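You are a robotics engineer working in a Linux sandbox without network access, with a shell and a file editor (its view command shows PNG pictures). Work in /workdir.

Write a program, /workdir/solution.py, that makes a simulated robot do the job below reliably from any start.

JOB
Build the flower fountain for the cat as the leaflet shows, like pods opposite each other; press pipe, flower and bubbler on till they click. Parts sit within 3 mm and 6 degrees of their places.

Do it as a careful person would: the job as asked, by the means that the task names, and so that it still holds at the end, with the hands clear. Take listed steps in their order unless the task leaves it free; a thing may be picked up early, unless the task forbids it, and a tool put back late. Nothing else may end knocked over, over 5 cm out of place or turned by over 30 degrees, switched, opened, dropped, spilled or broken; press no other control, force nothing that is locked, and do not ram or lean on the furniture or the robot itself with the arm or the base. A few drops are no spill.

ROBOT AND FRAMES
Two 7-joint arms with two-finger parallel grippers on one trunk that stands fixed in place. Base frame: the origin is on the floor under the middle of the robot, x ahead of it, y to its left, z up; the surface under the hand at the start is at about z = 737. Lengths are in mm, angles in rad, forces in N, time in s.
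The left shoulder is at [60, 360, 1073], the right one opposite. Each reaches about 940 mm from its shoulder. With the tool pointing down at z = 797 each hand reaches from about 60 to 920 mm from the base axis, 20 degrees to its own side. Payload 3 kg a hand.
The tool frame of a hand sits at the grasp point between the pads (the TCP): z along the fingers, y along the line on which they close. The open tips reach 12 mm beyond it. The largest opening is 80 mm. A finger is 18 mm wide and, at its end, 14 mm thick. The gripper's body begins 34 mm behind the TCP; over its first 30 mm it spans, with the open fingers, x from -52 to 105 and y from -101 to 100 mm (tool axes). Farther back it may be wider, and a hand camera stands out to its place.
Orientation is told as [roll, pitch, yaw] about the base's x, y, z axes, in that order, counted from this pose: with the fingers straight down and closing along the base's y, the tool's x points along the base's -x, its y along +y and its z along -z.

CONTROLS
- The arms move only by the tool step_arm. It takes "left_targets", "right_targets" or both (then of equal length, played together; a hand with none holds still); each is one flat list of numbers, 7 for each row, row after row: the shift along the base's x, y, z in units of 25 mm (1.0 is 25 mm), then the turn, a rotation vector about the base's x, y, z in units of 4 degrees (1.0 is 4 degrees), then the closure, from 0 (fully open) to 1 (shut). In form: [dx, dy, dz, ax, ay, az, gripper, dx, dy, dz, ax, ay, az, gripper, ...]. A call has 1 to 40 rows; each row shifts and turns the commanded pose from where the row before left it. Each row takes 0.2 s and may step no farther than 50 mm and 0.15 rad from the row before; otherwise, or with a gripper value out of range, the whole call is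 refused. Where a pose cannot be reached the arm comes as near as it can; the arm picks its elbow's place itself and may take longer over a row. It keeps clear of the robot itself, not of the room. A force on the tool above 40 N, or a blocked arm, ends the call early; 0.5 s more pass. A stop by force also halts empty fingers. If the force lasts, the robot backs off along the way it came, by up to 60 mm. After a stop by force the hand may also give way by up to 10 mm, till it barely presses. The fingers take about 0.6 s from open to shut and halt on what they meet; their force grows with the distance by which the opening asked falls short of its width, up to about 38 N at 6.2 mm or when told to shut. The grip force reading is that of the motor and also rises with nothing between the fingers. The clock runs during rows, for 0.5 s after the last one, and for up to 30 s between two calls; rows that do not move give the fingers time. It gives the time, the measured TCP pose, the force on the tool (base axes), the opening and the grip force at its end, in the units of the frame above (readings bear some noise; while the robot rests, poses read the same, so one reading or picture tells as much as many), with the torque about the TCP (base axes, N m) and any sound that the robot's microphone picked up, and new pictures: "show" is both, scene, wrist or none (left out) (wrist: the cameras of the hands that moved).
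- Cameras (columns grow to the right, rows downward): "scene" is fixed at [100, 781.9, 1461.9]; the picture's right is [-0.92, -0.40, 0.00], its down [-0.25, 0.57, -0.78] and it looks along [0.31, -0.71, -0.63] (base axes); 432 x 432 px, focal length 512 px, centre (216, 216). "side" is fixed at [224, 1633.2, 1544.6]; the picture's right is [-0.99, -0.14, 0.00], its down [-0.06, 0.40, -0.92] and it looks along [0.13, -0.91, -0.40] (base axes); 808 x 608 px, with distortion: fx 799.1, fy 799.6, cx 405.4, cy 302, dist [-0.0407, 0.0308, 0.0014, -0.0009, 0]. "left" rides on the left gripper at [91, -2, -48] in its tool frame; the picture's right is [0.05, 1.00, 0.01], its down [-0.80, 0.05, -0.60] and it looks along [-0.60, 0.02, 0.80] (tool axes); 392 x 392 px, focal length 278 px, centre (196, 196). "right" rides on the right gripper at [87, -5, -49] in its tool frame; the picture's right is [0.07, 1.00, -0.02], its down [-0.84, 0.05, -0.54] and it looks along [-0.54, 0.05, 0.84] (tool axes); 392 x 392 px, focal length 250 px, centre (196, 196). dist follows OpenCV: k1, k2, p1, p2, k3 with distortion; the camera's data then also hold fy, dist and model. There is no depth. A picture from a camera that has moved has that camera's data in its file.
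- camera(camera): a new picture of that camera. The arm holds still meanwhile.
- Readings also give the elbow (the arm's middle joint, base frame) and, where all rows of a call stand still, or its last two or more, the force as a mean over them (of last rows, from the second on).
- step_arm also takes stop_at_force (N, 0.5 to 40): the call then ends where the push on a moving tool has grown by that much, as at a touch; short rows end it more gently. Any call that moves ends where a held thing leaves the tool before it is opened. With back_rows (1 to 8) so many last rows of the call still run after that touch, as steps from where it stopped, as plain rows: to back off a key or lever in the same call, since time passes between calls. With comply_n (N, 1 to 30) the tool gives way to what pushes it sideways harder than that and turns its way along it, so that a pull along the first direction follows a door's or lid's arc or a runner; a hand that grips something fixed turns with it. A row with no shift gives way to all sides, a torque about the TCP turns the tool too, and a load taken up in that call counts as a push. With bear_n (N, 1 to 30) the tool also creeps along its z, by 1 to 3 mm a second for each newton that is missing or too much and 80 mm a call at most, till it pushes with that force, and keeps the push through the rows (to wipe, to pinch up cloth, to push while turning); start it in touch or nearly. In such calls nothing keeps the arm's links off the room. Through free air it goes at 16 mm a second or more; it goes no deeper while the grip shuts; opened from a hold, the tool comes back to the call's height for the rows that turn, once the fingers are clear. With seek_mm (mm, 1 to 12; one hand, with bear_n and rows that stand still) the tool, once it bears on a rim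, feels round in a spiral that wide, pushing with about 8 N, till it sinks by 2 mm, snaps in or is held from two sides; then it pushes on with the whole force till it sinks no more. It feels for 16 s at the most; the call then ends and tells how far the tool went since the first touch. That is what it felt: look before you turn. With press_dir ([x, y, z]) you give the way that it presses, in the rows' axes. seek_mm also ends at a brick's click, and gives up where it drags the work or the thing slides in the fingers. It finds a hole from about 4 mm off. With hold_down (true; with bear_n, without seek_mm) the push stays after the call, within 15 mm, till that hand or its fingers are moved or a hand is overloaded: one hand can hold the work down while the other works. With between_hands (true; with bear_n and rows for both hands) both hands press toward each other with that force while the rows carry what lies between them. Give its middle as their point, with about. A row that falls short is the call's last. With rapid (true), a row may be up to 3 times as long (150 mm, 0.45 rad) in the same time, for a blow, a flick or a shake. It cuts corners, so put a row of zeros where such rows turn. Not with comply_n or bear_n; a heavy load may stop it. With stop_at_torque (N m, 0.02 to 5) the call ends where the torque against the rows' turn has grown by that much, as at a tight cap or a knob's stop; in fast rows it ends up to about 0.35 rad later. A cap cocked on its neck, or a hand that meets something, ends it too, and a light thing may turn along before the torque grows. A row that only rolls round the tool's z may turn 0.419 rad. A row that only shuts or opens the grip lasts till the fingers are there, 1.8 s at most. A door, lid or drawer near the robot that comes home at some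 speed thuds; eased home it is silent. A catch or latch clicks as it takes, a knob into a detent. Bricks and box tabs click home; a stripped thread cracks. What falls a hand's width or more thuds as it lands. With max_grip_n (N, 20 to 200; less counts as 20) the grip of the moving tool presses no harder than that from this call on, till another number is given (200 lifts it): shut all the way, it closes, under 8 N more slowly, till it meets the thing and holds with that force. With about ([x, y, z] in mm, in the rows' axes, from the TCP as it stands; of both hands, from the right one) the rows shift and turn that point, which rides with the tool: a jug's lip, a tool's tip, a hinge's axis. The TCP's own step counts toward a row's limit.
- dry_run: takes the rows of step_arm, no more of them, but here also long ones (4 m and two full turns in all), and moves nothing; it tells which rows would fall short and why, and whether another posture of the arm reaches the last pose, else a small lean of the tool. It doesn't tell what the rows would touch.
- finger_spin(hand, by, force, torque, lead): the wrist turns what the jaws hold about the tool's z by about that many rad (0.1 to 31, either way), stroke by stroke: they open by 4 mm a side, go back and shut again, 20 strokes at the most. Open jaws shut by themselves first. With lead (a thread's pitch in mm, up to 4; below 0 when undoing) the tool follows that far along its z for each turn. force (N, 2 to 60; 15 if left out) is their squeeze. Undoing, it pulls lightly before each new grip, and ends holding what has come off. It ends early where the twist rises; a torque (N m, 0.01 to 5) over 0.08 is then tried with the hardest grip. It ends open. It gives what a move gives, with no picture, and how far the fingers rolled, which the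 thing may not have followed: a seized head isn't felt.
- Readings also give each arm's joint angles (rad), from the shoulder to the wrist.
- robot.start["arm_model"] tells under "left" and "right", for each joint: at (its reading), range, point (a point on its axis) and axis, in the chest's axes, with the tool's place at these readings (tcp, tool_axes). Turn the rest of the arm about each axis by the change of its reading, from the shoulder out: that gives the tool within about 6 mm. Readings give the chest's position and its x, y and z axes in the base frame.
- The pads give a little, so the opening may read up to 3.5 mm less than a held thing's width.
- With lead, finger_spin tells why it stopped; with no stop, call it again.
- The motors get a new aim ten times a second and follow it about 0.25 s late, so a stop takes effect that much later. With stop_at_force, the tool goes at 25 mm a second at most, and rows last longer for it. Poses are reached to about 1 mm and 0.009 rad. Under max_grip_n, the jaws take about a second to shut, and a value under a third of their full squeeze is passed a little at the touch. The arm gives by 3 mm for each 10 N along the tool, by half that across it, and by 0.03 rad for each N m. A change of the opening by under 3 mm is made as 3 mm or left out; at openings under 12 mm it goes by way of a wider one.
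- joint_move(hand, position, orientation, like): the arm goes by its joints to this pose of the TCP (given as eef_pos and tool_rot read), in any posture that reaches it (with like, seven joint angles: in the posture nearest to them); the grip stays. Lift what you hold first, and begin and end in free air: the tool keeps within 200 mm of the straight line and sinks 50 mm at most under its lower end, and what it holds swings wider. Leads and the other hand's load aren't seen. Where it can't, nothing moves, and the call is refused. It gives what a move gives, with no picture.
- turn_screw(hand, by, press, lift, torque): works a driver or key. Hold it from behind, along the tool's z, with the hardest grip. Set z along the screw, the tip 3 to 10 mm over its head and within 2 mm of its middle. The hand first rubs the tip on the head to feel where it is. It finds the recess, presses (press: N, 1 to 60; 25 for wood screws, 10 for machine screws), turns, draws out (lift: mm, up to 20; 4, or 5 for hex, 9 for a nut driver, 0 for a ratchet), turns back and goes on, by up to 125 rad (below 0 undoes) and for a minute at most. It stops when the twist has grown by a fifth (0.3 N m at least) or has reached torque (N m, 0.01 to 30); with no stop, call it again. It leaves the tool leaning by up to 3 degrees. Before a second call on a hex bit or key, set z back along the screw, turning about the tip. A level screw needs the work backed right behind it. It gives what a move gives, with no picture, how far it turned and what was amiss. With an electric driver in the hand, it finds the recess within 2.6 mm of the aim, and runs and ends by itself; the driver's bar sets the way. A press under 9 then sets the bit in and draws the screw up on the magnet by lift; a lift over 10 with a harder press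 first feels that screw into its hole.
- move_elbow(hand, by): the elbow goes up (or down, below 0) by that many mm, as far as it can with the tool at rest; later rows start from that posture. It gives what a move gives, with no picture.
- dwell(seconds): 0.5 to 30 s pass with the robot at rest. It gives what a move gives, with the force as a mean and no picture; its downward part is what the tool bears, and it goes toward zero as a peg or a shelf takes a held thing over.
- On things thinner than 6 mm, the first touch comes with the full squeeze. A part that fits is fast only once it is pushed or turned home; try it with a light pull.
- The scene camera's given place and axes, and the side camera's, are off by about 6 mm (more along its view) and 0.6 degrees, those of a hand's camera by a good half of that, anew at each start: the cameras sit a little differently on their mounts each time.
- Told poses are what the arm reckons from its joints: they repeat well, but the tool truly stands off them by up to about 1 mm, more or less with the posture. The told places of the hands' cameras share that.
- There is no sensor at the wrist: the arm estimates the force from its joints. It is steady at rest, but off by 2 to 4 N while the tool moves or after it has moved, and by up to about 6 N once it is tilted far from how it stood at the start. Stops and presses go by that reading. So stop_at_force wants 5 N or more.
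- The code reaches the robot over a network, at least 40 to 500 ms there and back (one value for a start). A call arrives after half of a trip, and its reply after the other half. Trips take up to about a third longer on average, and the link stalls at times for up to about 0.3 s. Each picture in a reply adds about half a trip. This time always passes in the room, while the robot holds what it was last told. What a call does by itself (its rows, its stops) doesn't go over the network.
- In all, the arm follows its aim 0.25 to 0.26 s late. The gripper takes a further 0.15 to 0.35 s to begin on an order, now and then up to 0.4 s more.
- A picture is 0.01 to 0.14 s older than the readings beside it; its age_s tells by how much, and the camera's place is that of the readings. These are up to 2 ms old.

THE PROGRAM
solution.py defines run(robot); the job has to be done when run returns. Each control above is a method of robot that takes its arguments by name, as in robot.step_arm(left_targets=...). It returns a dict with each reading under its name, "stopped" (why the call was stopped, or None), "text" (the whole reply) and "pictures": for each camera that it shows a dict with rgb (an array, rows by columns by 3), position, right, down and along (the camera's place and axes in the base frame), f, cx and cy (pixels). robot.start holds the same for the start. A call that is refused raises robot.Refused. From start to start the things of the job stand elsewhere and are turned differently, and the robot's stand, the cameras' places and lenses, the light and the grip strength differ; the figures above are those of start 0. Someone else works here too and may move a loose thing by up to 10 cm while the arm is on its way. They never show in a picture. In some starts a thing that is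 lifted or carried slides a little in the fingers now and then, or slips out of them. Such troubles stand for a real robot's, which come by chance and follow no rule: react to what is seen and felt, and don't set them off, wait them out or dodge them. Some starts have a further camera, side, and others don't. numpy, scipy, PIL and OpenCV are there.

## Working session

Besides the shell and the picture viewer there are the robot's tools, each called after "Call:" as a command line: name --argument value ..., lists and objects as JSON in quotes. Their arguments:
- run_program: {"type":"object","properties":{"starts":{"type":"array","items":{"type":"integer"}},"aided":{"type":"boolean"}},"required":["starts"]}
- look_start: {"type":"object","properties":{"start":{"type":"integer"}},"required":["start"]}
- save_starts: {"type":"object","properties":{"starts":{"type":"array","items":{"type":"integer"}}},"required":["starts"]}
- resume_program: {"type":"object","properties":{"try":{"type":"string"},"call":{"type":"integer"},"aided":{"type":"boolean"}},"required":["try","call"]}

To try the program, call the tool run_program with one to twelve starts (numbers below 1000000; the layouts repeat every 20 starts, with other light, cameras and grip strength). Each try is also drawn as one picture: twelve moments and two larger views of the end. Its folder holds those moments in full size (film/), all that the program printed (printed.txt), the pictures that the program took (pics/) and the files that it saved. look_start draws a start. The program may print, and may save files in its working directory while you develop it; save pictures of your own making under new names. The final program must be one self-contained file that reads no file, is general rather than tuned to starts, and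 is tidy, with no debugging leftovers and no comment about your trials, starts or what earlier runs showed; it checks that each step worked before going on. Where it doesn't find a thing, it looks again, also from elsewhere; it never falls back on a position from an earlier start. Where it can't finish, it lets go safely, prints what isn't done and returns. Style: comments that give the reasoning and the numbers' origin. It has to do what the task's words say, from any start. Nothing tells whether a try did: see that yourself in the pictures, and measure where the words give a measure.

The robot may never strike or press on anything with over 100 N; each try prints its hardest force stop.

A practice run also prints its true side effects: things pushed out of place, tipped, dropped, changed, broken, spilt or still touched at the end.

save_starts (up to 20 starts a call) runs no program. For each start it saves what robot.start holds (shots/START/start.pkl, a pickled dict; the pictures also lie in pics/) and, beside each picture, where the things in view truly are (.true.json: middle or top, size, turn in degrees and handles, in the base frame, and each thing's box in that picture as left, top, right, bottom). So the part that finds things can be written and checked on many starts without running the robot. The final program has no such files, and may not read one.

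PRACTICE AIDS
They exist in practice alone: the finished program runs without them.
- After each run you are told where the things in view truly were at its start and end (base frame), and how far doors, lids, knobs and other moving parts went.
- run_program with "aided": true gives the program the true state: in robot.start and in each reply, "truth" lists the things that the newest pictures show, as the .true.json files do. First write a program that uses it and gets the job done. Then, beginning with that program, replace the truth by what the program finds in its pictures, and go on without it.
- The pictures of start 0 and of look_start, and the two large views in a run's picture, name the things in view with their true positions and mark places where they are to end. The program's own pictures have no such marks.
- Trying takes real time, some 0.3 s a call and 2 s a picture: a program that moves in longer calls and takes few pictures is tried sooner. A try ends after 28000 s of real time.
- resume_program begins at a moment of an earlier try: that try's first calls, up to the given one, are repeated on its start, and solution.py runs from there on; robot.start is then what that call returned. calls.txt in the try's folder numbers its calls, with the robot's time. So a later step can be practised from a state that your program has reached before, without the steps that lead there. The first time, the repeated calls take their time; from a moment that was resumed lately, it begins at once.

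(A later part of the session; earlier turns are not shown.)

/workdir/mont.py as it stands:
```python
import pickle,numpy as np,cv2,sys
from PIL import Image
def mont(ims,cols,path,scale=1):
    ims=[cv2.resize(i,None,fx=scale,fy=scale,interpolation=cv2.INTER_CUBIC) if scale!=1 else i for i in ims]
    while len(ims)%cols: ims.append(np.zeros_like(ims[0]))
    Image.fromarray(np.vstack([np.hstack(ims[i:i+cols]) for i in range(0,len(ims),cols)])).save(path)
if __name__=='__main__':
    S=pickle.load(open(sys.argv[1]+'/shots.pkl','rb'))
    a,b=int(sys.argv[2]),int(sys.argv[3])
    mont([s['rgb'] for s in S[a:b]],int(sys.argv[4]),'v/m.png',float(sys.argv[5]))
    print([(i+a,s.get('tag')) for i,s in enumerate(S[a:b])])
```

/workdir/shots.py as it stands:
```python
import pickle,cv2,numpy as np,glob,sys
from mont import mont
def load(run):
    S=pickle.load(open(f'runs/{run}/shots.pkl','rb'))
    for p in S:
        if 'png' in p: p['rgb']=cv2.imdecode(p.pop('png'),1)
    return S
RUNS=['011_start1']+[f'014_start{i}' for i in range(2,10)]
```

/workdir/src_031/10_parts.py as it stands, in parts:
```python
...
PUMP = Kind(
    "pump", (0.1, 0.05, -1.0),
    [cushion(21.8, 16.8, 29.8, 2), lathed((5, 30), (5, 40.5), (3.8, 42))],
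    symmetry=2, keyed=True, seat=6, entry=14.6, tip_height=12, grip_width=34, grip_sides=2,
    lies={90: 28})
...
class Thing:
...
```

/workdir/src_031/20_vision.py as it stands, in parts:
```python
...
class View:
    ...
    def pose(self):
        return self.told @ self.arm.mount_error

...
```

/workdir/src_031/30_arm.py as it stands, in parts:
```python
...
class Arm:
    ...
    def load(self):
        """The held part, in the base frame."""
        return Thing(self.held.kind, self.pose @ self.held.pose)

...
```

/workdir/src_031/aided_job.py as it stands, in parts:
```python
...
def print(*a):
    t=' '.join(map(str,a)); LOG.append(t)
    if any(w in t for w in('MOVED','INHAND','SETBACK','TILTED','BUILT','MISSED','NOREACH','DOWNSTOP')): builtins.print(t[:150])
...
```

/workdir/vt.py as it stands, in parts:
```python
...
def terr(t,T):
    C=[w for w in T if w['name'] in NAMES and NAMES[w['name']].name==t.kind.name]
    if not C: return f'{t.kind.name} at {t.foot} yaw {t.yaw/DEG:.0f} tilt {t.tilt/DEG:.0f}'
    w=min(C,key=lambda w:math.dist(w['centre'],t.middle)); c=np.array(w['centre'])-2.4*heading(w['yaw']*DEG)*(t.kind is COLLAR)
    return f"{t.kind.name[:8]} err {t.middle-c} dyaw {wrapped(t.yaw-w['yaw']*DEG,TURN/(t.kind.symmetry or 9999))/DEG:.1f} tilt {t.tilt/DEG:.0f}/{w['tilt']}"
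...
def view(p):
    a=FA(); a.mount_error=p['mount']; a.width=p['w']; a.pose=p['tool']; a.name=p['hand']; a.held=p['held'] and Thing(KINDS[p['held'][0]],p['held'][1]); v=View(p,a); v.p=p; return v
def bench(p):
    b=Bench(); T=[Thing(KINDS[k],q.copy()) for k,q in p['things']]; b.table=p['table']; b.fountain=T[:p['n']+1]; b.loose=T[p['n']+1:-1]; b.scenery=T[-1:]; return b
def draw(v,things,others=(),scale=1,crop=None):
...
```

Call:
run_program --starts '[175,177,117,185,186,187,188,189,190,191,202,203]' --aided true

```text
start 175: the program ran to its end; ended at 1229 s after 726 calls; force stops 0; side effects: none; picture: runs/031_start175/film.png
truly, at the start (base frame, mm): fountain pump middle [503.0, -166.0, 770.0], turned -164.0 degrees; pump foam block middle [519.0, 406.0, 763.0], turned 84.0 degrees; pump foam block middle [769.0, -258.0, 763.0], turned 40.0 degrees; filter carrier middle [709.0, 354.0, 766.0], turned -175.0 degrees; charcoal pod middle [528.0, 290.0, 760.0], turned -63.0 degrees; resin pod middle [469.0, 31.0, 760.0], turned 5.0 degrees; charcoal pod middle [524.0, 117.0, 760.0], turned 85.0 degrees; resin pod middle [545.0, 207.0, 760.0], turned 43.0 degrees; drinking dish middle [678.0, -133.0, 764.0], turned -14.0 degrees; leaf collar middle [477.0, -245.0, 758.0], turned -167.0 degrees; riser pipe middle [685.0, -289.0, 805.0], turned -87.0 degrees; flower spout middle [465.0, 296.0, 760.0], turned -8.0 degrees; spout bubbler middle [508.0, -337.0, 760.0], turned -68.0 degrees; fountain basin middle [735.0, 88.0, 775.0], turned -76.0 degrees
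truly, at the end (base frame, mm): fountain pump middle [739.0, 94.0, 776.0], turned -75.0 degrees; pump foam block middle [748.0, 59.0, 769.0], turned 105.0 degrees; pump foam block middle [729.0, 130.0, 769.0], turned 105.0 degrees; filter carrier middle [739.0, 94.0, 811.0], turned 15.0 degrees; charcoal pod middle [763.0, 136.0, 815.0], turned -34.0 degrees; resin pod middle [779.0, 71.0, 815.0], turned 23.0 degrees; charcoal pod middle [714.0, 52.0, 815.0], turned 84.0 degrees; resin pod middle [697.0, 119.0, 815.0], turned 28.0 degrees; drinking dish middle [739.0, 94.0, 836.0], turned -151.0 degrees; leaf collar middle [738.0, 93.0, 860.0], turned -148.0 degrees; riser pipe middle [739.0, 94.0, 833.0], turned -57.0 degrees; flower spout middle [739.0, 94.0, 883.0], turned -31.0 degrees; spout bubbler middle [739.0, 94.0, 896.0], turned 51.0 degrees
138 the fountain is not where it was.
152 the table is not free for the pump.
164 the table is not free for the pump.
668 the filter carrier slipped out of the fingers.
728 the filter carrier is not where it was.
1229 The fountain is built.

start 177: the program ran to its end; ended at 1082 s after 546 calls; force stops 0; side effects: none; picture: runs/031_start177/film.png
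truly, at the start (base frame, mm): fountain pump middle [439.0, 29.0, 771.0], turned -58.0 degrees; pump foam block middle [434.0, -39.0, 764.0], turned -48.0 degrees; pump foam block middle [428.0, 353.0, 764.0], turned 56.0 degrees; filter carrier middle [664.0, -185.0, 767.0], turned 9.0 degrees; charcoal pod middle [484.0, -209.0, 761.0], turned -78.0 degrees; resin pod middle [322.0, 418.0, 761.0], turned -4.0 degrees; charcoal pod middle [352.0, 257.0, 761.0], turned -103.0 degrees; resin pod middle [505.0, -398.0, 761.0], turned -106.0 degrees; drinking dish middle [713.0, 342.0, 765.0], turned -107.0 degrees; leaf collar middle [506.0, 311.0, 758.0], turned 25.0 degrees; riser pipe middle [642.0, -353.0, 806.0], turned -94.0 degrees; flower spout middle [422.0, -347.0, 761.0], turned 24.0 degrees; spout bubbler middle [451.0, 159.0, 761.0], turned -166.0 degrees; fountain basin middle [629.0, 24.0, 776.0], turned -40.0 degrees; fountain leaflet middle [901.0, -6.0, 882.0], turned -82.0 degrees
truly, at the end (base frame, mm): fountain pump middle [629.0, 24.0, 777.0], turned -40.0 degrees; pump foam block middle [658.0, 0.0, 770.0], turned -40.0 degrees; pump foam block middle [601.0, 48.0, 770.0], turned -41.0 degrees; filter carrier middle [629.0, 25.0, 812.0], turned 50.0 degrees; charcoal pod middle [625.0, 72.0, 816.0], turned -57.0 degrees; resin pod middle [676.0, 29.0, 816.0], turned -15.0 degrees; charcoal pod middle [633.0, -23.0, 816.0], turned -129.0 degrees; resin pod middle [581.0, 20.0, 816.0], turned -56.0 degrees; drinking dish middle [629.0, 24.0, 837.0], turned -131.0 degrees; leaf collar middle [631.0, 24.0, 860.0], turned -5.0 degrees; riser pipe middle [629.0, 24.0, 834.0], turned -60.0 degrees; flower spout middle [629.0, 24.0, 883.0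], turned 48.0 degrees; spout bubbler middle [629.0, 24.0, 897.0], turned -163.0 degrees
424 the filter carrier is not where it was.
1082 The fountain is built.

start 117: the program ran to its end; ended at 854 s after 507 calls; force stops 0; side effects: none; picture: runs/031_start117/film.png
truly, at the start (base frame, mm): fountain pump middle [439.0, 29.0, 767.0], turned -58.0 degrees; pump foam block middle [434.0, -39.0, 760.0], turned -48.0 degrees; pump foam block middle [428.0, 353.0, 760.0], turned 56.0 degrees; filter carrier middle [664.0, -185.0, 763.0], turned 9.0 degrees; charcoal pod middle [484.0, -209.0, 757.0], turned -78.0 degrees; resin pod middle [322.0, 418.0, 757.0], turned -4.0 degrees; charcoal pod middle [352.0, 257.0, 757.0], turned -103.0 degrees; resin pod middle [505.0, -398.0, 757.0], turned -106.0 degrees; drinking dish middle [713.0, 342.0, 761.0], turned -107.0 degrees; leaf collar middle [506.0, 311.0, 754.0], turned 25.0 degrees; riser pipe middle [642.0, -353.0, 802.0], turned -94.0 degrees; flower spout middle [422.0, -347.0, 757.0], turned 24.0 degrees; spout bubbler middle [451.0, 159.0, 757.0], turned -166.0 degrees; fountain basin middle [629.0, 24.0, 772.0], turned -40.0 degrees; fountain leaflet middle [901.0, -6.0, 879.0], turned -82.0 degrees
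truly, at the end (base frame, mm): fountain pump middle [630.0, 24.0, 773.0], turned -40.0 degrees; pump foam block middle [658.0, 0.0, 766.0], turned -40.0 degrees; pump foam block middle [601.0, 48.0, 766.0], turned -40.0 degrees; filter carrier middle [630.0, 24.0, 808.0], turned 50.0 degrees; charcoal pod middle [626.0, 73.0, 812.0], turned -57.0 degrees; resin pod middle [678.0, 29.0, 812.0], turned -14.0 degrees; charcoal pod middle [634.0, -23.0, 812.0], turned -128.0 degrees; resin pod middle [582.0, 21.0, 812.0], turned -55.0 degrees; drinking dish middle [630.0, 24.0, 833.0], turned -130.0 degrees; leaf collar middle [632.0, 24.0, 856.0], turned -3.0 degrees; riser pipe middle [630.0, 24.0, 830.0], turned -61.0 degrees; flower spout middle [630.0, 24.0, 879.0], turned 50.0 degrees; spout bubbler middle [630.0, 24.0, 893.0], turned -176.0 degrees
854 The fountain is built.

start 185: the program ran to its end; ended at 1059 s after 595 calls; force stops 0; side effects: none; picture: runs/031_start185/film.png
truly, at the start (base frame, mm): fountain pump middle [645.0, -297.0, 770.0], turned -49.0 degrees; pump foam block middle [541.0, -44.0, 763.0], turned 35.0 degrees; pump foam block middle [498.0, -7.0, 763.0], turned 6.0 degrees; filter carrier middle [770.0, 286.0, 766.0], turned 21.0 degrees; charcoal pod middle [553.0, -469.0, 760.0], turned -124.0 degrees; resin pod middle [525.0, 312.0, 760.0], turned 32.0 degrees; charcoal pod middle [614.0, 80.0, 760.0], turned 15.0 degrees; resin pod middle [516.0, -405.0, 760.0], turned 109.0 degrees; drinking dish middle [780.0, -278.0, 764.0], turned 166.0 degrees; leaf collar middle [700.0, 111.0, 758.0], turned 125.0 degrees; riser pipe middle [679.0, -425.0, 805.0], turned -92.0 degrees; flower spout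 middle [576.0, 7.0, 760.0], turned 5.0 degrees; spout bubbler middle [580.0, -144.0, 760.0], turned -109.0 degrees; fountain basin middle [749.0, -72.0, 775.0], turned -133.0 degrees
truly, at the end (base frame, mm): fountain pump middle [749.0, -72.0, 776.0], turned 46.0 degrees; pump foam block middle [724.0, -99.0, 769.0], turned 46.0 degrees; pump foam block middle [774.0, -45.0, 769.0], turned 46.0 degrees; filter carrier middle [749.0, -73.0, 811.0], turned -134.0 degrees; charcoal pod middle [751.0, -121.0, 815.0], turned -107.0 degrees; resin pod middle [701.0, -75.0, 815.0], turned 3.0 degrees; charcoal pod middle [749.0, -25.0, 815.0], turned 1.0 degrees; resin pod middle [798.0, -73.0, 815.0], turned 125.0 degrees; drinking dish middle [750.0, -73.0, 836.0], turned -178.0 degrees; leaf collar middle [748.0, -70.0, 860.0], turned 119.0 degrees; riser pipe middle [749.0, -72.0, 833.0], turned -61.0 degrees; flower spout middle [749.0, -72.0, 882.0], turned 1.0 degrees; spout bubbler middle [749.0, -72.0, 896.0], turned -107.0 degrees
619 the charcoal pod is not where it was.
1058 The fountain is built.

start 186: the program ran to its end; ended at 904 s after 568 calls; force stops 0; side effects: none; picture: runs/031_start186/film.png
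truly, at the start (base frame, mm): fountain pump middle [332.0, 424.0, 764.0], turned 148.0 degrees; pump foam block middle [471.0, 110.0, 757.0], turned -153.0 degrees; pump foam block middle [399.0, 611.0, 757.0], turned -34.0 degrees; filter carrier middle [669.0, -1.0, 760.0], turned 112.0 degrees; charcoal pod middle [452.0, 29.0, 754.0], turned 90.0 degrees; resin pod middle [529.0, -39.0, 754.0], turned 25.0 degrees; charcoal pod middle [395.0, 205.0, 754.0], turned 106.0 degrees; resin pod middle [570.0, -167.0, 754.0], turned -100.0 degrees; drinking dish middle [548.0, 529.0, 758.0], turned 120.0 degrees; leaf collar middle [368.0, 294.0, 751.0], turned -63.0 degrees; riser pipe middle [660.0, -126.0, 799.0], turned -84.0 degrees; flower spout middle [468.0, 349.0, 754.0], turned 123.0 degrees; spout bubbler middle [463.0, -143.0, 753.0], turned -6.0 degrees; fountain basin middle [564.0, 201.0, 769.0], turned -43.0 degrees
truly, at the end (base frame, mm): fountain pump middle [564.0, 201.0, 770.0], turned 136.0 degrees; pump foam block middle [590.0, 176.0, 763.0], turned 137.0 degrees; pump foam block middle [537.0, 226.0, 763.0], turned -43.0 degrees; filter carrier middle [564.0, 201.0, 805.0], turned 137.0 degrees; charcoal pod middle [563.0, 249.0, 809.0], turned 136.0 degrees; resin pod middle [516.0, 200.0, 809.0], turned 41.0 degrees; charcoal pod middle [566.0, 152.0, 809.0], turned 62.0 degrees; resin pod middle [613.0, 202.0, 809.0], turned -73.0 degrees; drinking dish middle [564.0, 200.0, 830.0], turned 76.0 degrees; leaf collar middle [565.0, 198.0, 853.0], turned -80.0 degrees; riser pipe middle [564.0, 201.0, 827.0], turned -55.0 degrees; flower spout middle [564.0, 201.0, 876.0], turned 91.0 degrees; spout bubbler middle [564.0, 201.0, 890.0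], turned 25.0 degrees
376 the filter carrier slipped out of the fingers.
904 The fountain is built.

start 187: the program ran to its end; ended at 891 s after 567 calls; force stops 0; side effects: none; picture: runs/031_start187/film.png
truly, at the start (base frame, mm): fountain pump middle [335.0, 188.0, 752.0], turned -72.0 degrees; pump foam block middle [312.0, 534.0, 745.0], turned 16.0 degrees; pump foam block middle [390.0, -7.0, 745.0], turned -45.0 degrees; filter carrier middle [558.0, 372.0, 748.0], turned 44.0 degrees; charcoal pod middle [746.0, -129.0, 742.0], turned -116.0 degrees; resin pod middle [351.0, 30.0, 742.0], turned -97.0 degrees; charcoal pod middle [401.0, -188.0, 742.0], turned -27.0 degrees; resin pod middle [385.0, 267.0, 742.0], turned 106.0 degrees; drinking dish middle [592.0, -109.0, 746.0], turned -83.0 degrees; leaf collar middle [432.0, 556.0, 740.0], turned -25.0 degrees; riser pipe middle [599.0, -261.0, 787.0], turned -82.0 degrees; flower spout middle [621.0, 209.0, 742.0], turned 26.0 degrees; spout bubbler middle [346.0, 325.0, 742.0], turned -42.0 degrees; fountain basin middle [513.0, 116.0, 757.0], turned -124.0 degrees; fountain leaflet middle [837.0, 170.0, 864.0], turned -72.0 degrees
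truly, at the end (base frame, mm): fountain pump middle [513.0, 116.0, 758.0], turned -123.0 degrees; pump foam block middle [493.0, 85.0, 751.0], turned -124.0 degrees; pump foam block middle [534.0, 146.0, 751.0], turned 56.0 degrees; filter carrier middle [513.0, 116.0, 793.0], turned 56.0 degrees; charcoal pod middle [561.0, 125.0, 797.0], turned -90.0 degrees; resin pod middle [504.0, 163.0, 797.0], turned -70.0 degrees; charcoal pod middle [467.0, 106.0, 797.0], turned -1.0 degrees; resin pod middle [523.0, 69.0, 797.0], turned 87.0 degrees; drinking dish middle [513.0, 115.0, 818.0], turned -64.0 degrees; leaf collar middle [513.0, 113.0, 842.0], turned -89.0 degrees; riser pipe middle [513.0, 116.0, 815.0], turned -42.0 degrees; flower spout middle [513.0, 116.0, 864.0], turned 12.0 degrees; spout bubbler middle [513.0, 116.0, 878.0], turned -60.0 degrees
712 the leaf collar is not where it was.
891 The fountain is built.

start 188: the program ran to its end; ended at 1129 s after 587 calls; force stops 0; side effects: none; picture: runs/031_start188/film.png
truly, at the start (base frame, mm): fountain pump middle [524.0, 55.0, 767.0], turned -173.0 degrees; pump foam block middle [548.0, 11.0, 760.0], turned 128.0 degrees; pump foam block middle [443.0, 125.0, 760.0], turned -70.0 degrees; filter carrier middle [752.0, -181.0, 763.0], turned -92.0 degrees; charcoal pod middle [494.0, 175.0, 757.0], turned 126.0 degrees; resin pod middle [516.0, 362.0, 757.0], turned 145.0 degrees; charcoal pod middle [701.0, 240.0, 757.0], turned -92.0 degrees; resin pod middle [902.0, -272.0, 757.0], turned -26.0 degrees; drinking dish middle [518.0, 498.0, 761.0], turned -87.0 degrees; leaf collar middle [594.0, -139.0, 755.0], turned 21.0 degrees; riser pipe middle [739.0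, -307.0, 802.0], turned -92.0 degrees; flower spout middle [604.0, 287.0, 757.0], turned -61.0 degrees; spout bubbler middle [529.0, -69.0, 757.0], turned -67.0 degrees; fountain basin middle [726.0, 70.0, 772.0], turned -40.0 degrees
truly, at the end (base frame, mm): fountain pump middle [727.0, 69.0, 773.0], turned -40.0 degrees; pump foam block middle [754.0, 46.0, 766.0], turned 139.0 degrees; pump foam block middle [698.0, 94.0, 766.0], turned -40.0 degrees; filter carrier middle [727.0, 70.0, 808.0], turned 139.0 degrees; charcoal pod middle [730.0, 22.0, 812.0], turned 115.0 degrees; resin pod middle [774.0, 73.0, 812.0], turned 119.0 degrees; charcoal pod middle [723.0, 118.0, 812.0], turned -103.0 degrees; resin pod middle [679.0, 66.0, 812.0], turned -22.0 degrees; drinking dish middle [727.0, 69.0, 833.0], turned -131.0 degrees; leaf collar middle [729.0, 70.0, 857.0], turned 32.0 degrees; riser pipe middle [727.0, 69.0, 830.0], turned -57.0 degrees; flower spout middle [727.0, 69.0, 879.0], turned -86.0 degrees; spout bubbler middle [727.0, 69.0, 893.0], turned -47.0 degrees
165 the pump is not where it was.
1129 The fountain is built.

start 189: the program ran to its end; ended at 844 s after 515 calls; force stops 0; side effects: none; picture: runs/031_start189/film.png
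truly, at the start (base frame, mm): fountain pump middle [520.0, -13.0, 769.0], turned -87.0 degrees; pump foam block middle [622.0, 235.0, 762.0], turned -10.0 degrees; pump foam block middle [679.0, 292.0, 762.0], turned 169.0 degrees; filter carrier middle [797.0, 85.0, 765.0], turned 141.0 degrees; charcoal pod middle [507.0, 112.0, 759.0], turned -40.0 degrees; resin pod middle [421.0, -280.0, 759.0], turned 103.0 degrees; charcoal pod middle [582.0, 25.0, 759.0], turned -22.0 degrees; resin pod middle [526.0, 245.0, 759.0], turned 134.0 degrees; drinking dish middle [576.0, -316.0, 763.0], turned 83.0 degrees; leaf collar middle [457.0, -39.0, 756.0], turned -64.0 degrees; riser pipe middle [537.0, -470.0, 804.0], turned -104.0 degrees; flower spout middle [383.0, -469.0, 759.0], turned 177.0 degrees; spout bubbler middle [499.0, -145.0, 759.0], turned -60.0 degrees; fountain basin middle [688.0, -94.0, 774.0], turned -67.0 degrees; fountain leaflet middle [946.0, -213.0, 880.0], turned -104.0 degrees
truly, at the end (base frame, mm): fountain pump middle [688.0, -94.0, 775.0], turned -67.0 degrees; pump foam block middle [703.0, -127.0, 768.0], turned -67.0 degrees; pump foam block middle [673.0, -60.0, 768.0], turned 113.0 degrees; filter carrier middle [688.0, -94.0, 810.0], turned 114.0 degrees; charcoal pod middle [732.0, -112.0, 814.0], turned -77.0 degrees; resin pod middle [705.0, -50.0, 814.0], turned 126.0 degrees; charcoal pod middle [643.0, -77.0, 814.0], turned -133.0 degrees; resin pod middle [671.0, -139.0, 814.0], turned 112.0 degrees; drinking dish middle [689.0, -94.0, 835.0], turned 98.0 degrees; leaf collar middle [690.0, -96.0, 858.0], turned -66.0 degrees; riser pipe middle [688.0, -94.0, 832.0], turned -66.0 degrees; flower spout middle [688.0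, -94.0, 881.0], turned -156.0 degrees; spout bubbler middle [688.0, -94.0, 895.0], turned -67.0 degrees
844 The fountain is built.

start 190: the program ran to its end; ended at 887 s after 507 calls; force stops 0; side effects: none; picture: runs/031_start190/film.png
truly, at the start (base frame, mm): fountain pump middle [534.0, 2.0, 758.0], turned 127.0 degrees; pump foam block middle [442.0, 521.0, 751.0], turned -112.0 degrees; pump foam block middle [464.0, 236.0, 751.0], turned 19.0 degrees; filter carrier middle [716.0, -101.0, 754.0], turned 177.0 degrees; charcoal pod middle [610.0, -311.0, 748.0], turned -75.0 degrees; resin pod middle [535.0, 240.0, 748.0], turned 57.0 degrees; charcoal pod middle [490.0, 387.0, 748.0], turned 109.0 degrees; resin pod middle [595.0, 503.0, 748.0], turned 78.0 degrees; drinking dish middle [668.0, 342.0, 752.0], turned -89.0 degrees; leaf collar middle [549.0, -121.0, 745.0], turned 179.0 degrees; riser pipe middle [669.0, -248.0, 793.0], turned -85.0 degrees; flower spout middle [496.0, 159.0, 748.0], turned -19.0 degrees; spout bubbler middle [444.0, -122.0, 747.0], turned -6.0 degrees; fountain basin middle [627.0, 112.0, 763.0], turned -76.0 degrees; fountain leaflet middle [928.0, 193.0, 869.0], turned -97.0 degrees
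truly, at the end (base frame, mm): fountain pump middle [626.0, 111.0, 764.0], turned 104.0 degrees; pump foam block middle [617.0, 147.0, 757.0], turned 104.0 degrees; pump foam block middle [636.0, 76.0, 757.0], turned -77.0 degrees; filter carrier middle [626.0, 111.0, 799.0], turned -165.0 degrees; charcoal pod middle [601.0, 70.0, 803.0], turned -90.0 degrees; resin pod middle [667.0, 86.0, 803.0], turned 42.0 degrees; charcoal pod middle [650.0, 153.0, 803.0], turned 94.0 degrees; resin pod middle [585.0, 136.0, 803.0], turned 32.0 degrees; drinking dish middle [626.0, 111.0, 824.0], turned -106.0 degrees; leaf collar middle [625.0, 110.0, 847.0], turned -148.0 degrees; riser pipe middle [626.0, 111.0, 821.0], turned -58.0 degrees; flower spout middle [626.0, 111.0, 870.0], turned -31.0 degrees; spout bubbler middle [626.0, 111.0, 884.0], turned 22.0 degrees
887 The fountain is built.

start 191: the program ran to its end; ended at 922 s after 533 calls; force stops 0; side effects: none; picture: runs/031_start191/film.png
truly, at the start (base frame, mm): fountain pump middle [438.0, -5.0, 751.0], turned -58.0 degrees; pump foam block middle [371.0, 140.0, 744.0], turned 171.0 degrees; pump foam block middle [450.0, 70.0, 744.0], turned 57.0 degrees; filter carrier middle [549.0, 294.0, 747.0], turned 12.0 degrees; charcoal pod middle [481.0, -258.0, 741.0], turned 129.0 degrees; resin pod middle [478.0, -183.0, 741.0], turned -20.0 degrees; charcoal pod middle [441.0, -409.0, 741.0], turned 10.0 degrees; resin pod middle [370.0, -16.0, 741.0], turned -88.0 degrees; drinking dish middle [643.0, -205.0, 745.0], turned -68.0 degrees; leaf collar middle [427.0, -119.0, 739.0], turned 18.0 degrees; riser pipe middle [598.0, -374.0, 786.0], turned -87.0 degrees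; flower spout middle [361.0, 297.0, 741.0], turned -163.0 degrees; spout bubbler middle [384.0, 406.0, 741.0], turned 180.0 degrees; fountain basin middle [632.0, 23.0, 756.0], turned -103.0 degrees; fountain leaflet middle [915.0, 0.0, 863.0], turned -85.0 degrees
truly, at the end (base frame, mm): fountain pump middle [630.0, 22.0, 757.0], turned -103.0 degrees; pump foam block middle [622.0, -14.0, 750.0], turned 77.0 degrees; pump foam block middle [638.0, 58.0, 750.0], turned 77.0 degrees; filter carrier middle [630.0, 22.0, 792.0], turned -11.0 degrees; charcoal pod middle [670.0, 48.0, 796.0], turned 148.0 degrees; resin pod middle [656.0, -19.0, 796.0], turned 1.0 degrees; charcoal pod middle [591.0, -5.0, 796.0], turned 59.0 degrees; resin pod middle [604.0, 61.0, 796.0], turned -99.0 degrees; drinking dish middle [631.0, 22.0, 817.0], turned -56.0 degrees; leaf collar middle [632.0, 23.0, 841.0], turned 42.0 degrees; riser pipe middle [630.0, 22.0, 814.0], turned -55.0 degrees; flower spout middle [630.0, 22.0, 863.0], turned 169.0 degrees; spout bubbler middle [630.0, 22.0, 877.0], turned 138.0 degrees
922 The fountain is built.

start 202: the program ran to its end; ended at 1128 s after 638 calls; force stops 0; side effects: none; picture: runs/031_start202/film.png
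truly, at the start (base frame, mm): fountain pump middle [403.0, -7.0, 757.0], turned -160.0 degrees; pump foam block middle [399.0, 309.0, 750.0], turned 176.0 degrees; pump foam block middle [748.0, 64.0, 750.0], turned -38.0 degrees; filter carrier middle [639.0, 293.0, 753.0], turned -32.0 degrees; charcoal pod middle [431.0, 443.0, 747.0], turned -88.0 degrees; resin pod middle [502.0, 286.0, 747.0], turned 168.0 degrees; charcoal pod middle [523.0, -345.0, 747.0], turned 100.0 degrees; resin pod middle [404.0, 76.0, 747.0], turned -156.0 degrees; drinking dish middle [589.0, -160.0, 751.0], turned -82.0 degrees; leaf collar middle [417.0, -224.0, 745.0], turned 91.0 degrees; riser pipe middle [544.0, -281.0, 792.0], turned -96.0 degrees; flower spout middle [564.0, 486.0, 747.0], turned -99.0 degrees; spout bubbler middle [470.0, 63.0, 747.0], turned 85.0 degrees; fountain basin middle [604.0, 88.0, 763.0], turned -90.0 degrees; fountain leaflet middle [882.0, 105.0, 869.0], turned -92.0 degrees
truly, at the end (base frame, mm): fountain pump middle [604.0, 88.0, 763.0], turned -90.0 degrees; pump foam block middle [605.0, 125.0, 757.0], turned 91.0 degrees; pump foam block middle [604.0, 52.0, 757.0], turned -90.0 degrees; filter carrier middle [604.0, 89.0, 798.0], turned -90.0 degrees; charcoal pod middle [570.0, 123.0, 802.0], turned -42.0 degrees; resin pod middle [569.0, 55.0, 802.0], turned 140.0 degrees; charcoal pod middle [637.0, 55.0, 802.0], turned 130.0 degrees; resin pod middle [637.0, 123.0, 802.0], turned -169.0 degrees; drinking dish middle [605.0, 88.0, 823.0], turned -59.0 degrees; leaf collar middle [603.0, 90.0, 847.0], turned 127.0 degrees; riser pipe middle [604.0, 88.0, 821.0], turned -66.0 degrees; flower spout middle [604.0, 88.0, 870.0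], turned -134.0 degrees; spout bubbler middle [604.0, 88.0, 884.0], turned 86.0 degrees; green toothbrush handle middle [551.0, -992.0, 820.0], turned -121.0 degrees; rinsing beaker middle [435.0, -987.0, 772.0], turned -96.0 degrees
150 the pump slipped out of the fingers.
949 the flower slipped out of the fingers.
1128 The fountain is built.

start 203: the program ran to its end; ended at 907 s after 611 calls; force stops 0; side effects: none; picture: runs/031_start203/film.png
truly, at the start (base frame, mm): fountain pump middle [473.0, -92.0, 760.0], turned -89.0 degrees; pump foam block middle [478.0, -297.0, 753.0], turned 165.0 degrees; pump foam block middle [457.0, -392.0, 753.0], turned 84.0 degrees; filter carrier middle [591.0, 144.0, 756.0], turned -131.0 degrees; charcoal pod middle [438.0, -6.0, 750.0], turned -102.0 degrees; resin pod middle [426.0, 110.0, 750.0], turned -6.0 degrees; charcoal pod middle [400.0, 165.0, 750.0], turned 15.0 degrees; resin pod middle [601.0, 307.0, 750.0], turned 17.0 degrees; drinking dish middle [648.0, -313.0, 754.0], turned -104.0 degrees; leaf collar middle [533.0, -482.0, 747.0], turned -175.0 degrees; riser pipe middle [587.0, -463.0, 795.0], turned -90.0 degrees; flower spout middle [430.0, -197.0, 750.0], turned -37.0 degrees; spout bubbler middle [419.0, -64.0, 749.0], turned 92.0 degrees; fountain basin middle [644.0, -84.0, 765.0], turned -118.0 degrees; fountain leaflet middle [893.0, -65.0, 871.0], turned -86.0 degrees
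truly, at the end (base frame, mm): fountain pump middle [645.0, -84.0, 766.0], turned -118.0 degrees; pump foam block middle [661.0, -52.0, 759.0], turned -118.0 degrees; pump foam block middle [627.0, -116.0, 759.0], turned 61.0 degrees; filter carrier middle [645.0, -84.0, 801.0], turned -118.0 degrees; charcoal pod middle [692.0, -71.0, 805.0], turned -130.0 degrees; resin pod middle [632.0, -39.0, 805.0], turned -19.0 degrees; charcoal pod middle [600.0, -98.0, 805.0], turned 1.0 degrees; resin pod middle [659.0, -131.0, 805.0], turned -26.0 degrees; drinking dish middle [645.0, -83.0, 826.0], turned -88.0 degrees; leaf collar middle [644.0, -85.0, 849.0], turned -118.0 degrees; riser pipe middle [645.0, -84.0, 823.0], turned -60.0 degrees; flower spout middle [645.0, -84.0, 872.0], turned -28.0 degrees; spout bubbler middle [645.0, -84.0, 886.0], turned 79.0 degrees
622 the drinking dish is not where it was.
682 the drinking dish slipped out of the fingers.
907 The fountain is built.
```

```bash
cd /workdir; grep -A16 -m1 STOCK runs/031_start175/log.txt | cut -c1-120 | head -5; awk '$1>=100 && $1<=260' runs/031_start175/log.txt | grep -v -E "^ *[0-9.]+      [a-z]|shot [0-9]+ survey" | sed -E 's/ +/ /g' | cut -c1-190
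```

```text
  98.0 STOCK table 748.8 [array([-1.7, -3.5,  9. ]), array([ 0.2, -1.2, -1.5])]
  98.0      basin err [-0.7  0.6 -0.2] dyaw -0.1 tilt 0/0
  98.0      filter carrier err [-0.6  0.2  1. ] dyaw -0.1 tilt 0/0
  98.0      drinking dish err [-0.4  0.2 -0.3] dyaw -0.3 tilt 0/0
  98.0      foam block err [-0.2  0.5 -0.1] dyaw -0.1 tilt 0/0
 117.6 shot 21 try_step left [718.7 34. 857.7] [-105.9 17.3] J [0.522, 0.883, 0.002]
 117.6 SUP sighted 0.92 basin err [-0.7 0.8 -0.6] dyaw -0.1 tilt 0/0
 122.3 shot 22 pick_up left [ 446.6 -181.6 834.6] [-164.2 17.1] J [0.817, 0.656, 0.192]
 122.3 SUP sighted 0.99 pump err [-0.1 0. -0.1] dyaw -0.2 tilt 0/0
 126.7 shot 23 pick_up left [ 502.9 -165.9 816.4] [-164.4 0. ] J [0.559, 0.794, 0.361]
 126.7 SUP pick_up 0.99 pump err [-0.1 -0. -0.2] dyaw -0.2 tilt 0/0
 130.5 left {'stop_at_force': 7} [503.3, -165.6, 772.4] F [0.8, 0.7, -0.1] w 47.9 
 131.9 left {'max_grip_n': 200} [503.0, -165.9, 772.9] F [0.6, 0.8, -0.4] w 33.9 
 133.1 SEAT [734.3 88.9 754.8] home z 778.9
 137.8 shot 24 insert left [733.6 88.3 840.6] [-75.9 0. ] J [0.356, 0.827, 0.037]
 137.8 SUP insert 0.19 basin err [-4.5 -4.9 0.9] dyaw -1.1 tilt 0/0
 137.8 PRINT Looking again: the fountain is not where it was.
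 151.5 left {'stop_at_force': 7} [511.0, -60.1, 785.5] F [-1.1, 0.4, 0.8] w 33.6 ['touch']
 151.5 PRINT Looking again: the table is not free for the pump.
 164.1 left {'stop_at_force': 7} [540.6, -181.5, 788.7] F [-1.5, 0.3, 1.3] w 33.6 ['touch']
 164.1 PRINT Looking again: the table is not free for the pump.
 176.9 left {'stop_at_force': 7} [540.8, 29.7, 782.7] F [0.2, 0.7, 1.1] w 33.6 ['touch']
 181.9 shot 25 examine left [544.6 39. 869.4] [-120.4 -0.1] J [0.302, 0.407, 0.284]
 185.7 shot 26 examine left [585.8 -2.3 874. ] [-34.4 17.2] J [0.579, 0.675, 0.03]
 189.6 shot 27 examine left [534.4 23. 869.6] [51.4 -0.1] J [0.86, 0.405, -0.244]
 189.6 SUP examine 0.98 pump err [ 0.2 0.4 -0.1] dyaw -0.2 tilt 90/90
```

```bash
cd /workdir && cat > a.py <<'EOF'
from vt import *
S=load('031_start175'); P=[p for p in S if 100<p['t']<140 and p['tag'] in('try_step','pick_up','insert')]
ims=[]
for p in P:
    b=bench(p); v=view(p); T=[b.fountain[0]]+([Thing(v.arm.held.kind,v.arm.pose@v.arm.held.pose)] if v.arm.held else [x for x in b.loose if x.kind is PUMP])
    ims.append(draw(v,T,T)); print(p['t'],p['tag'],[terr(t,p['truth']) for t in T])
cv2.imwrite('/tmp/a.png',np.hstack(ims)[...,::-1])
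EOF
python a.py
```

```text
117.6 try_step ['basin err [-0.7  0.6 -0.2] dyaw -0.1 tilt 0/0', 'pump err [ 0.2  0.2 -0.2] dyaw -0.0 tilt 0/0']
122.3 pick_up ['basin err [-0.7  0.9 -0.2] dyaw -0.1 tilt 0/0', 'pump err [ 0.2  0.2 -0.2] dyaw -0.0 tilt 0/0']
126.7 pick_up ['basin err [-0.7  0.9 -0.2] dyaw -0.1 tilt 0/0', 'pump err [-0.1  0.  -0.2] dyaw -0.2 tilt 0/0']
137.8 insert ['basin err [-4.7 -5.1 -0.2] dyaw -1.1 tilt 0/0', 'pump err [-3.4 15.2  9.5] dyaw 0.1 tilt 0/85']
```

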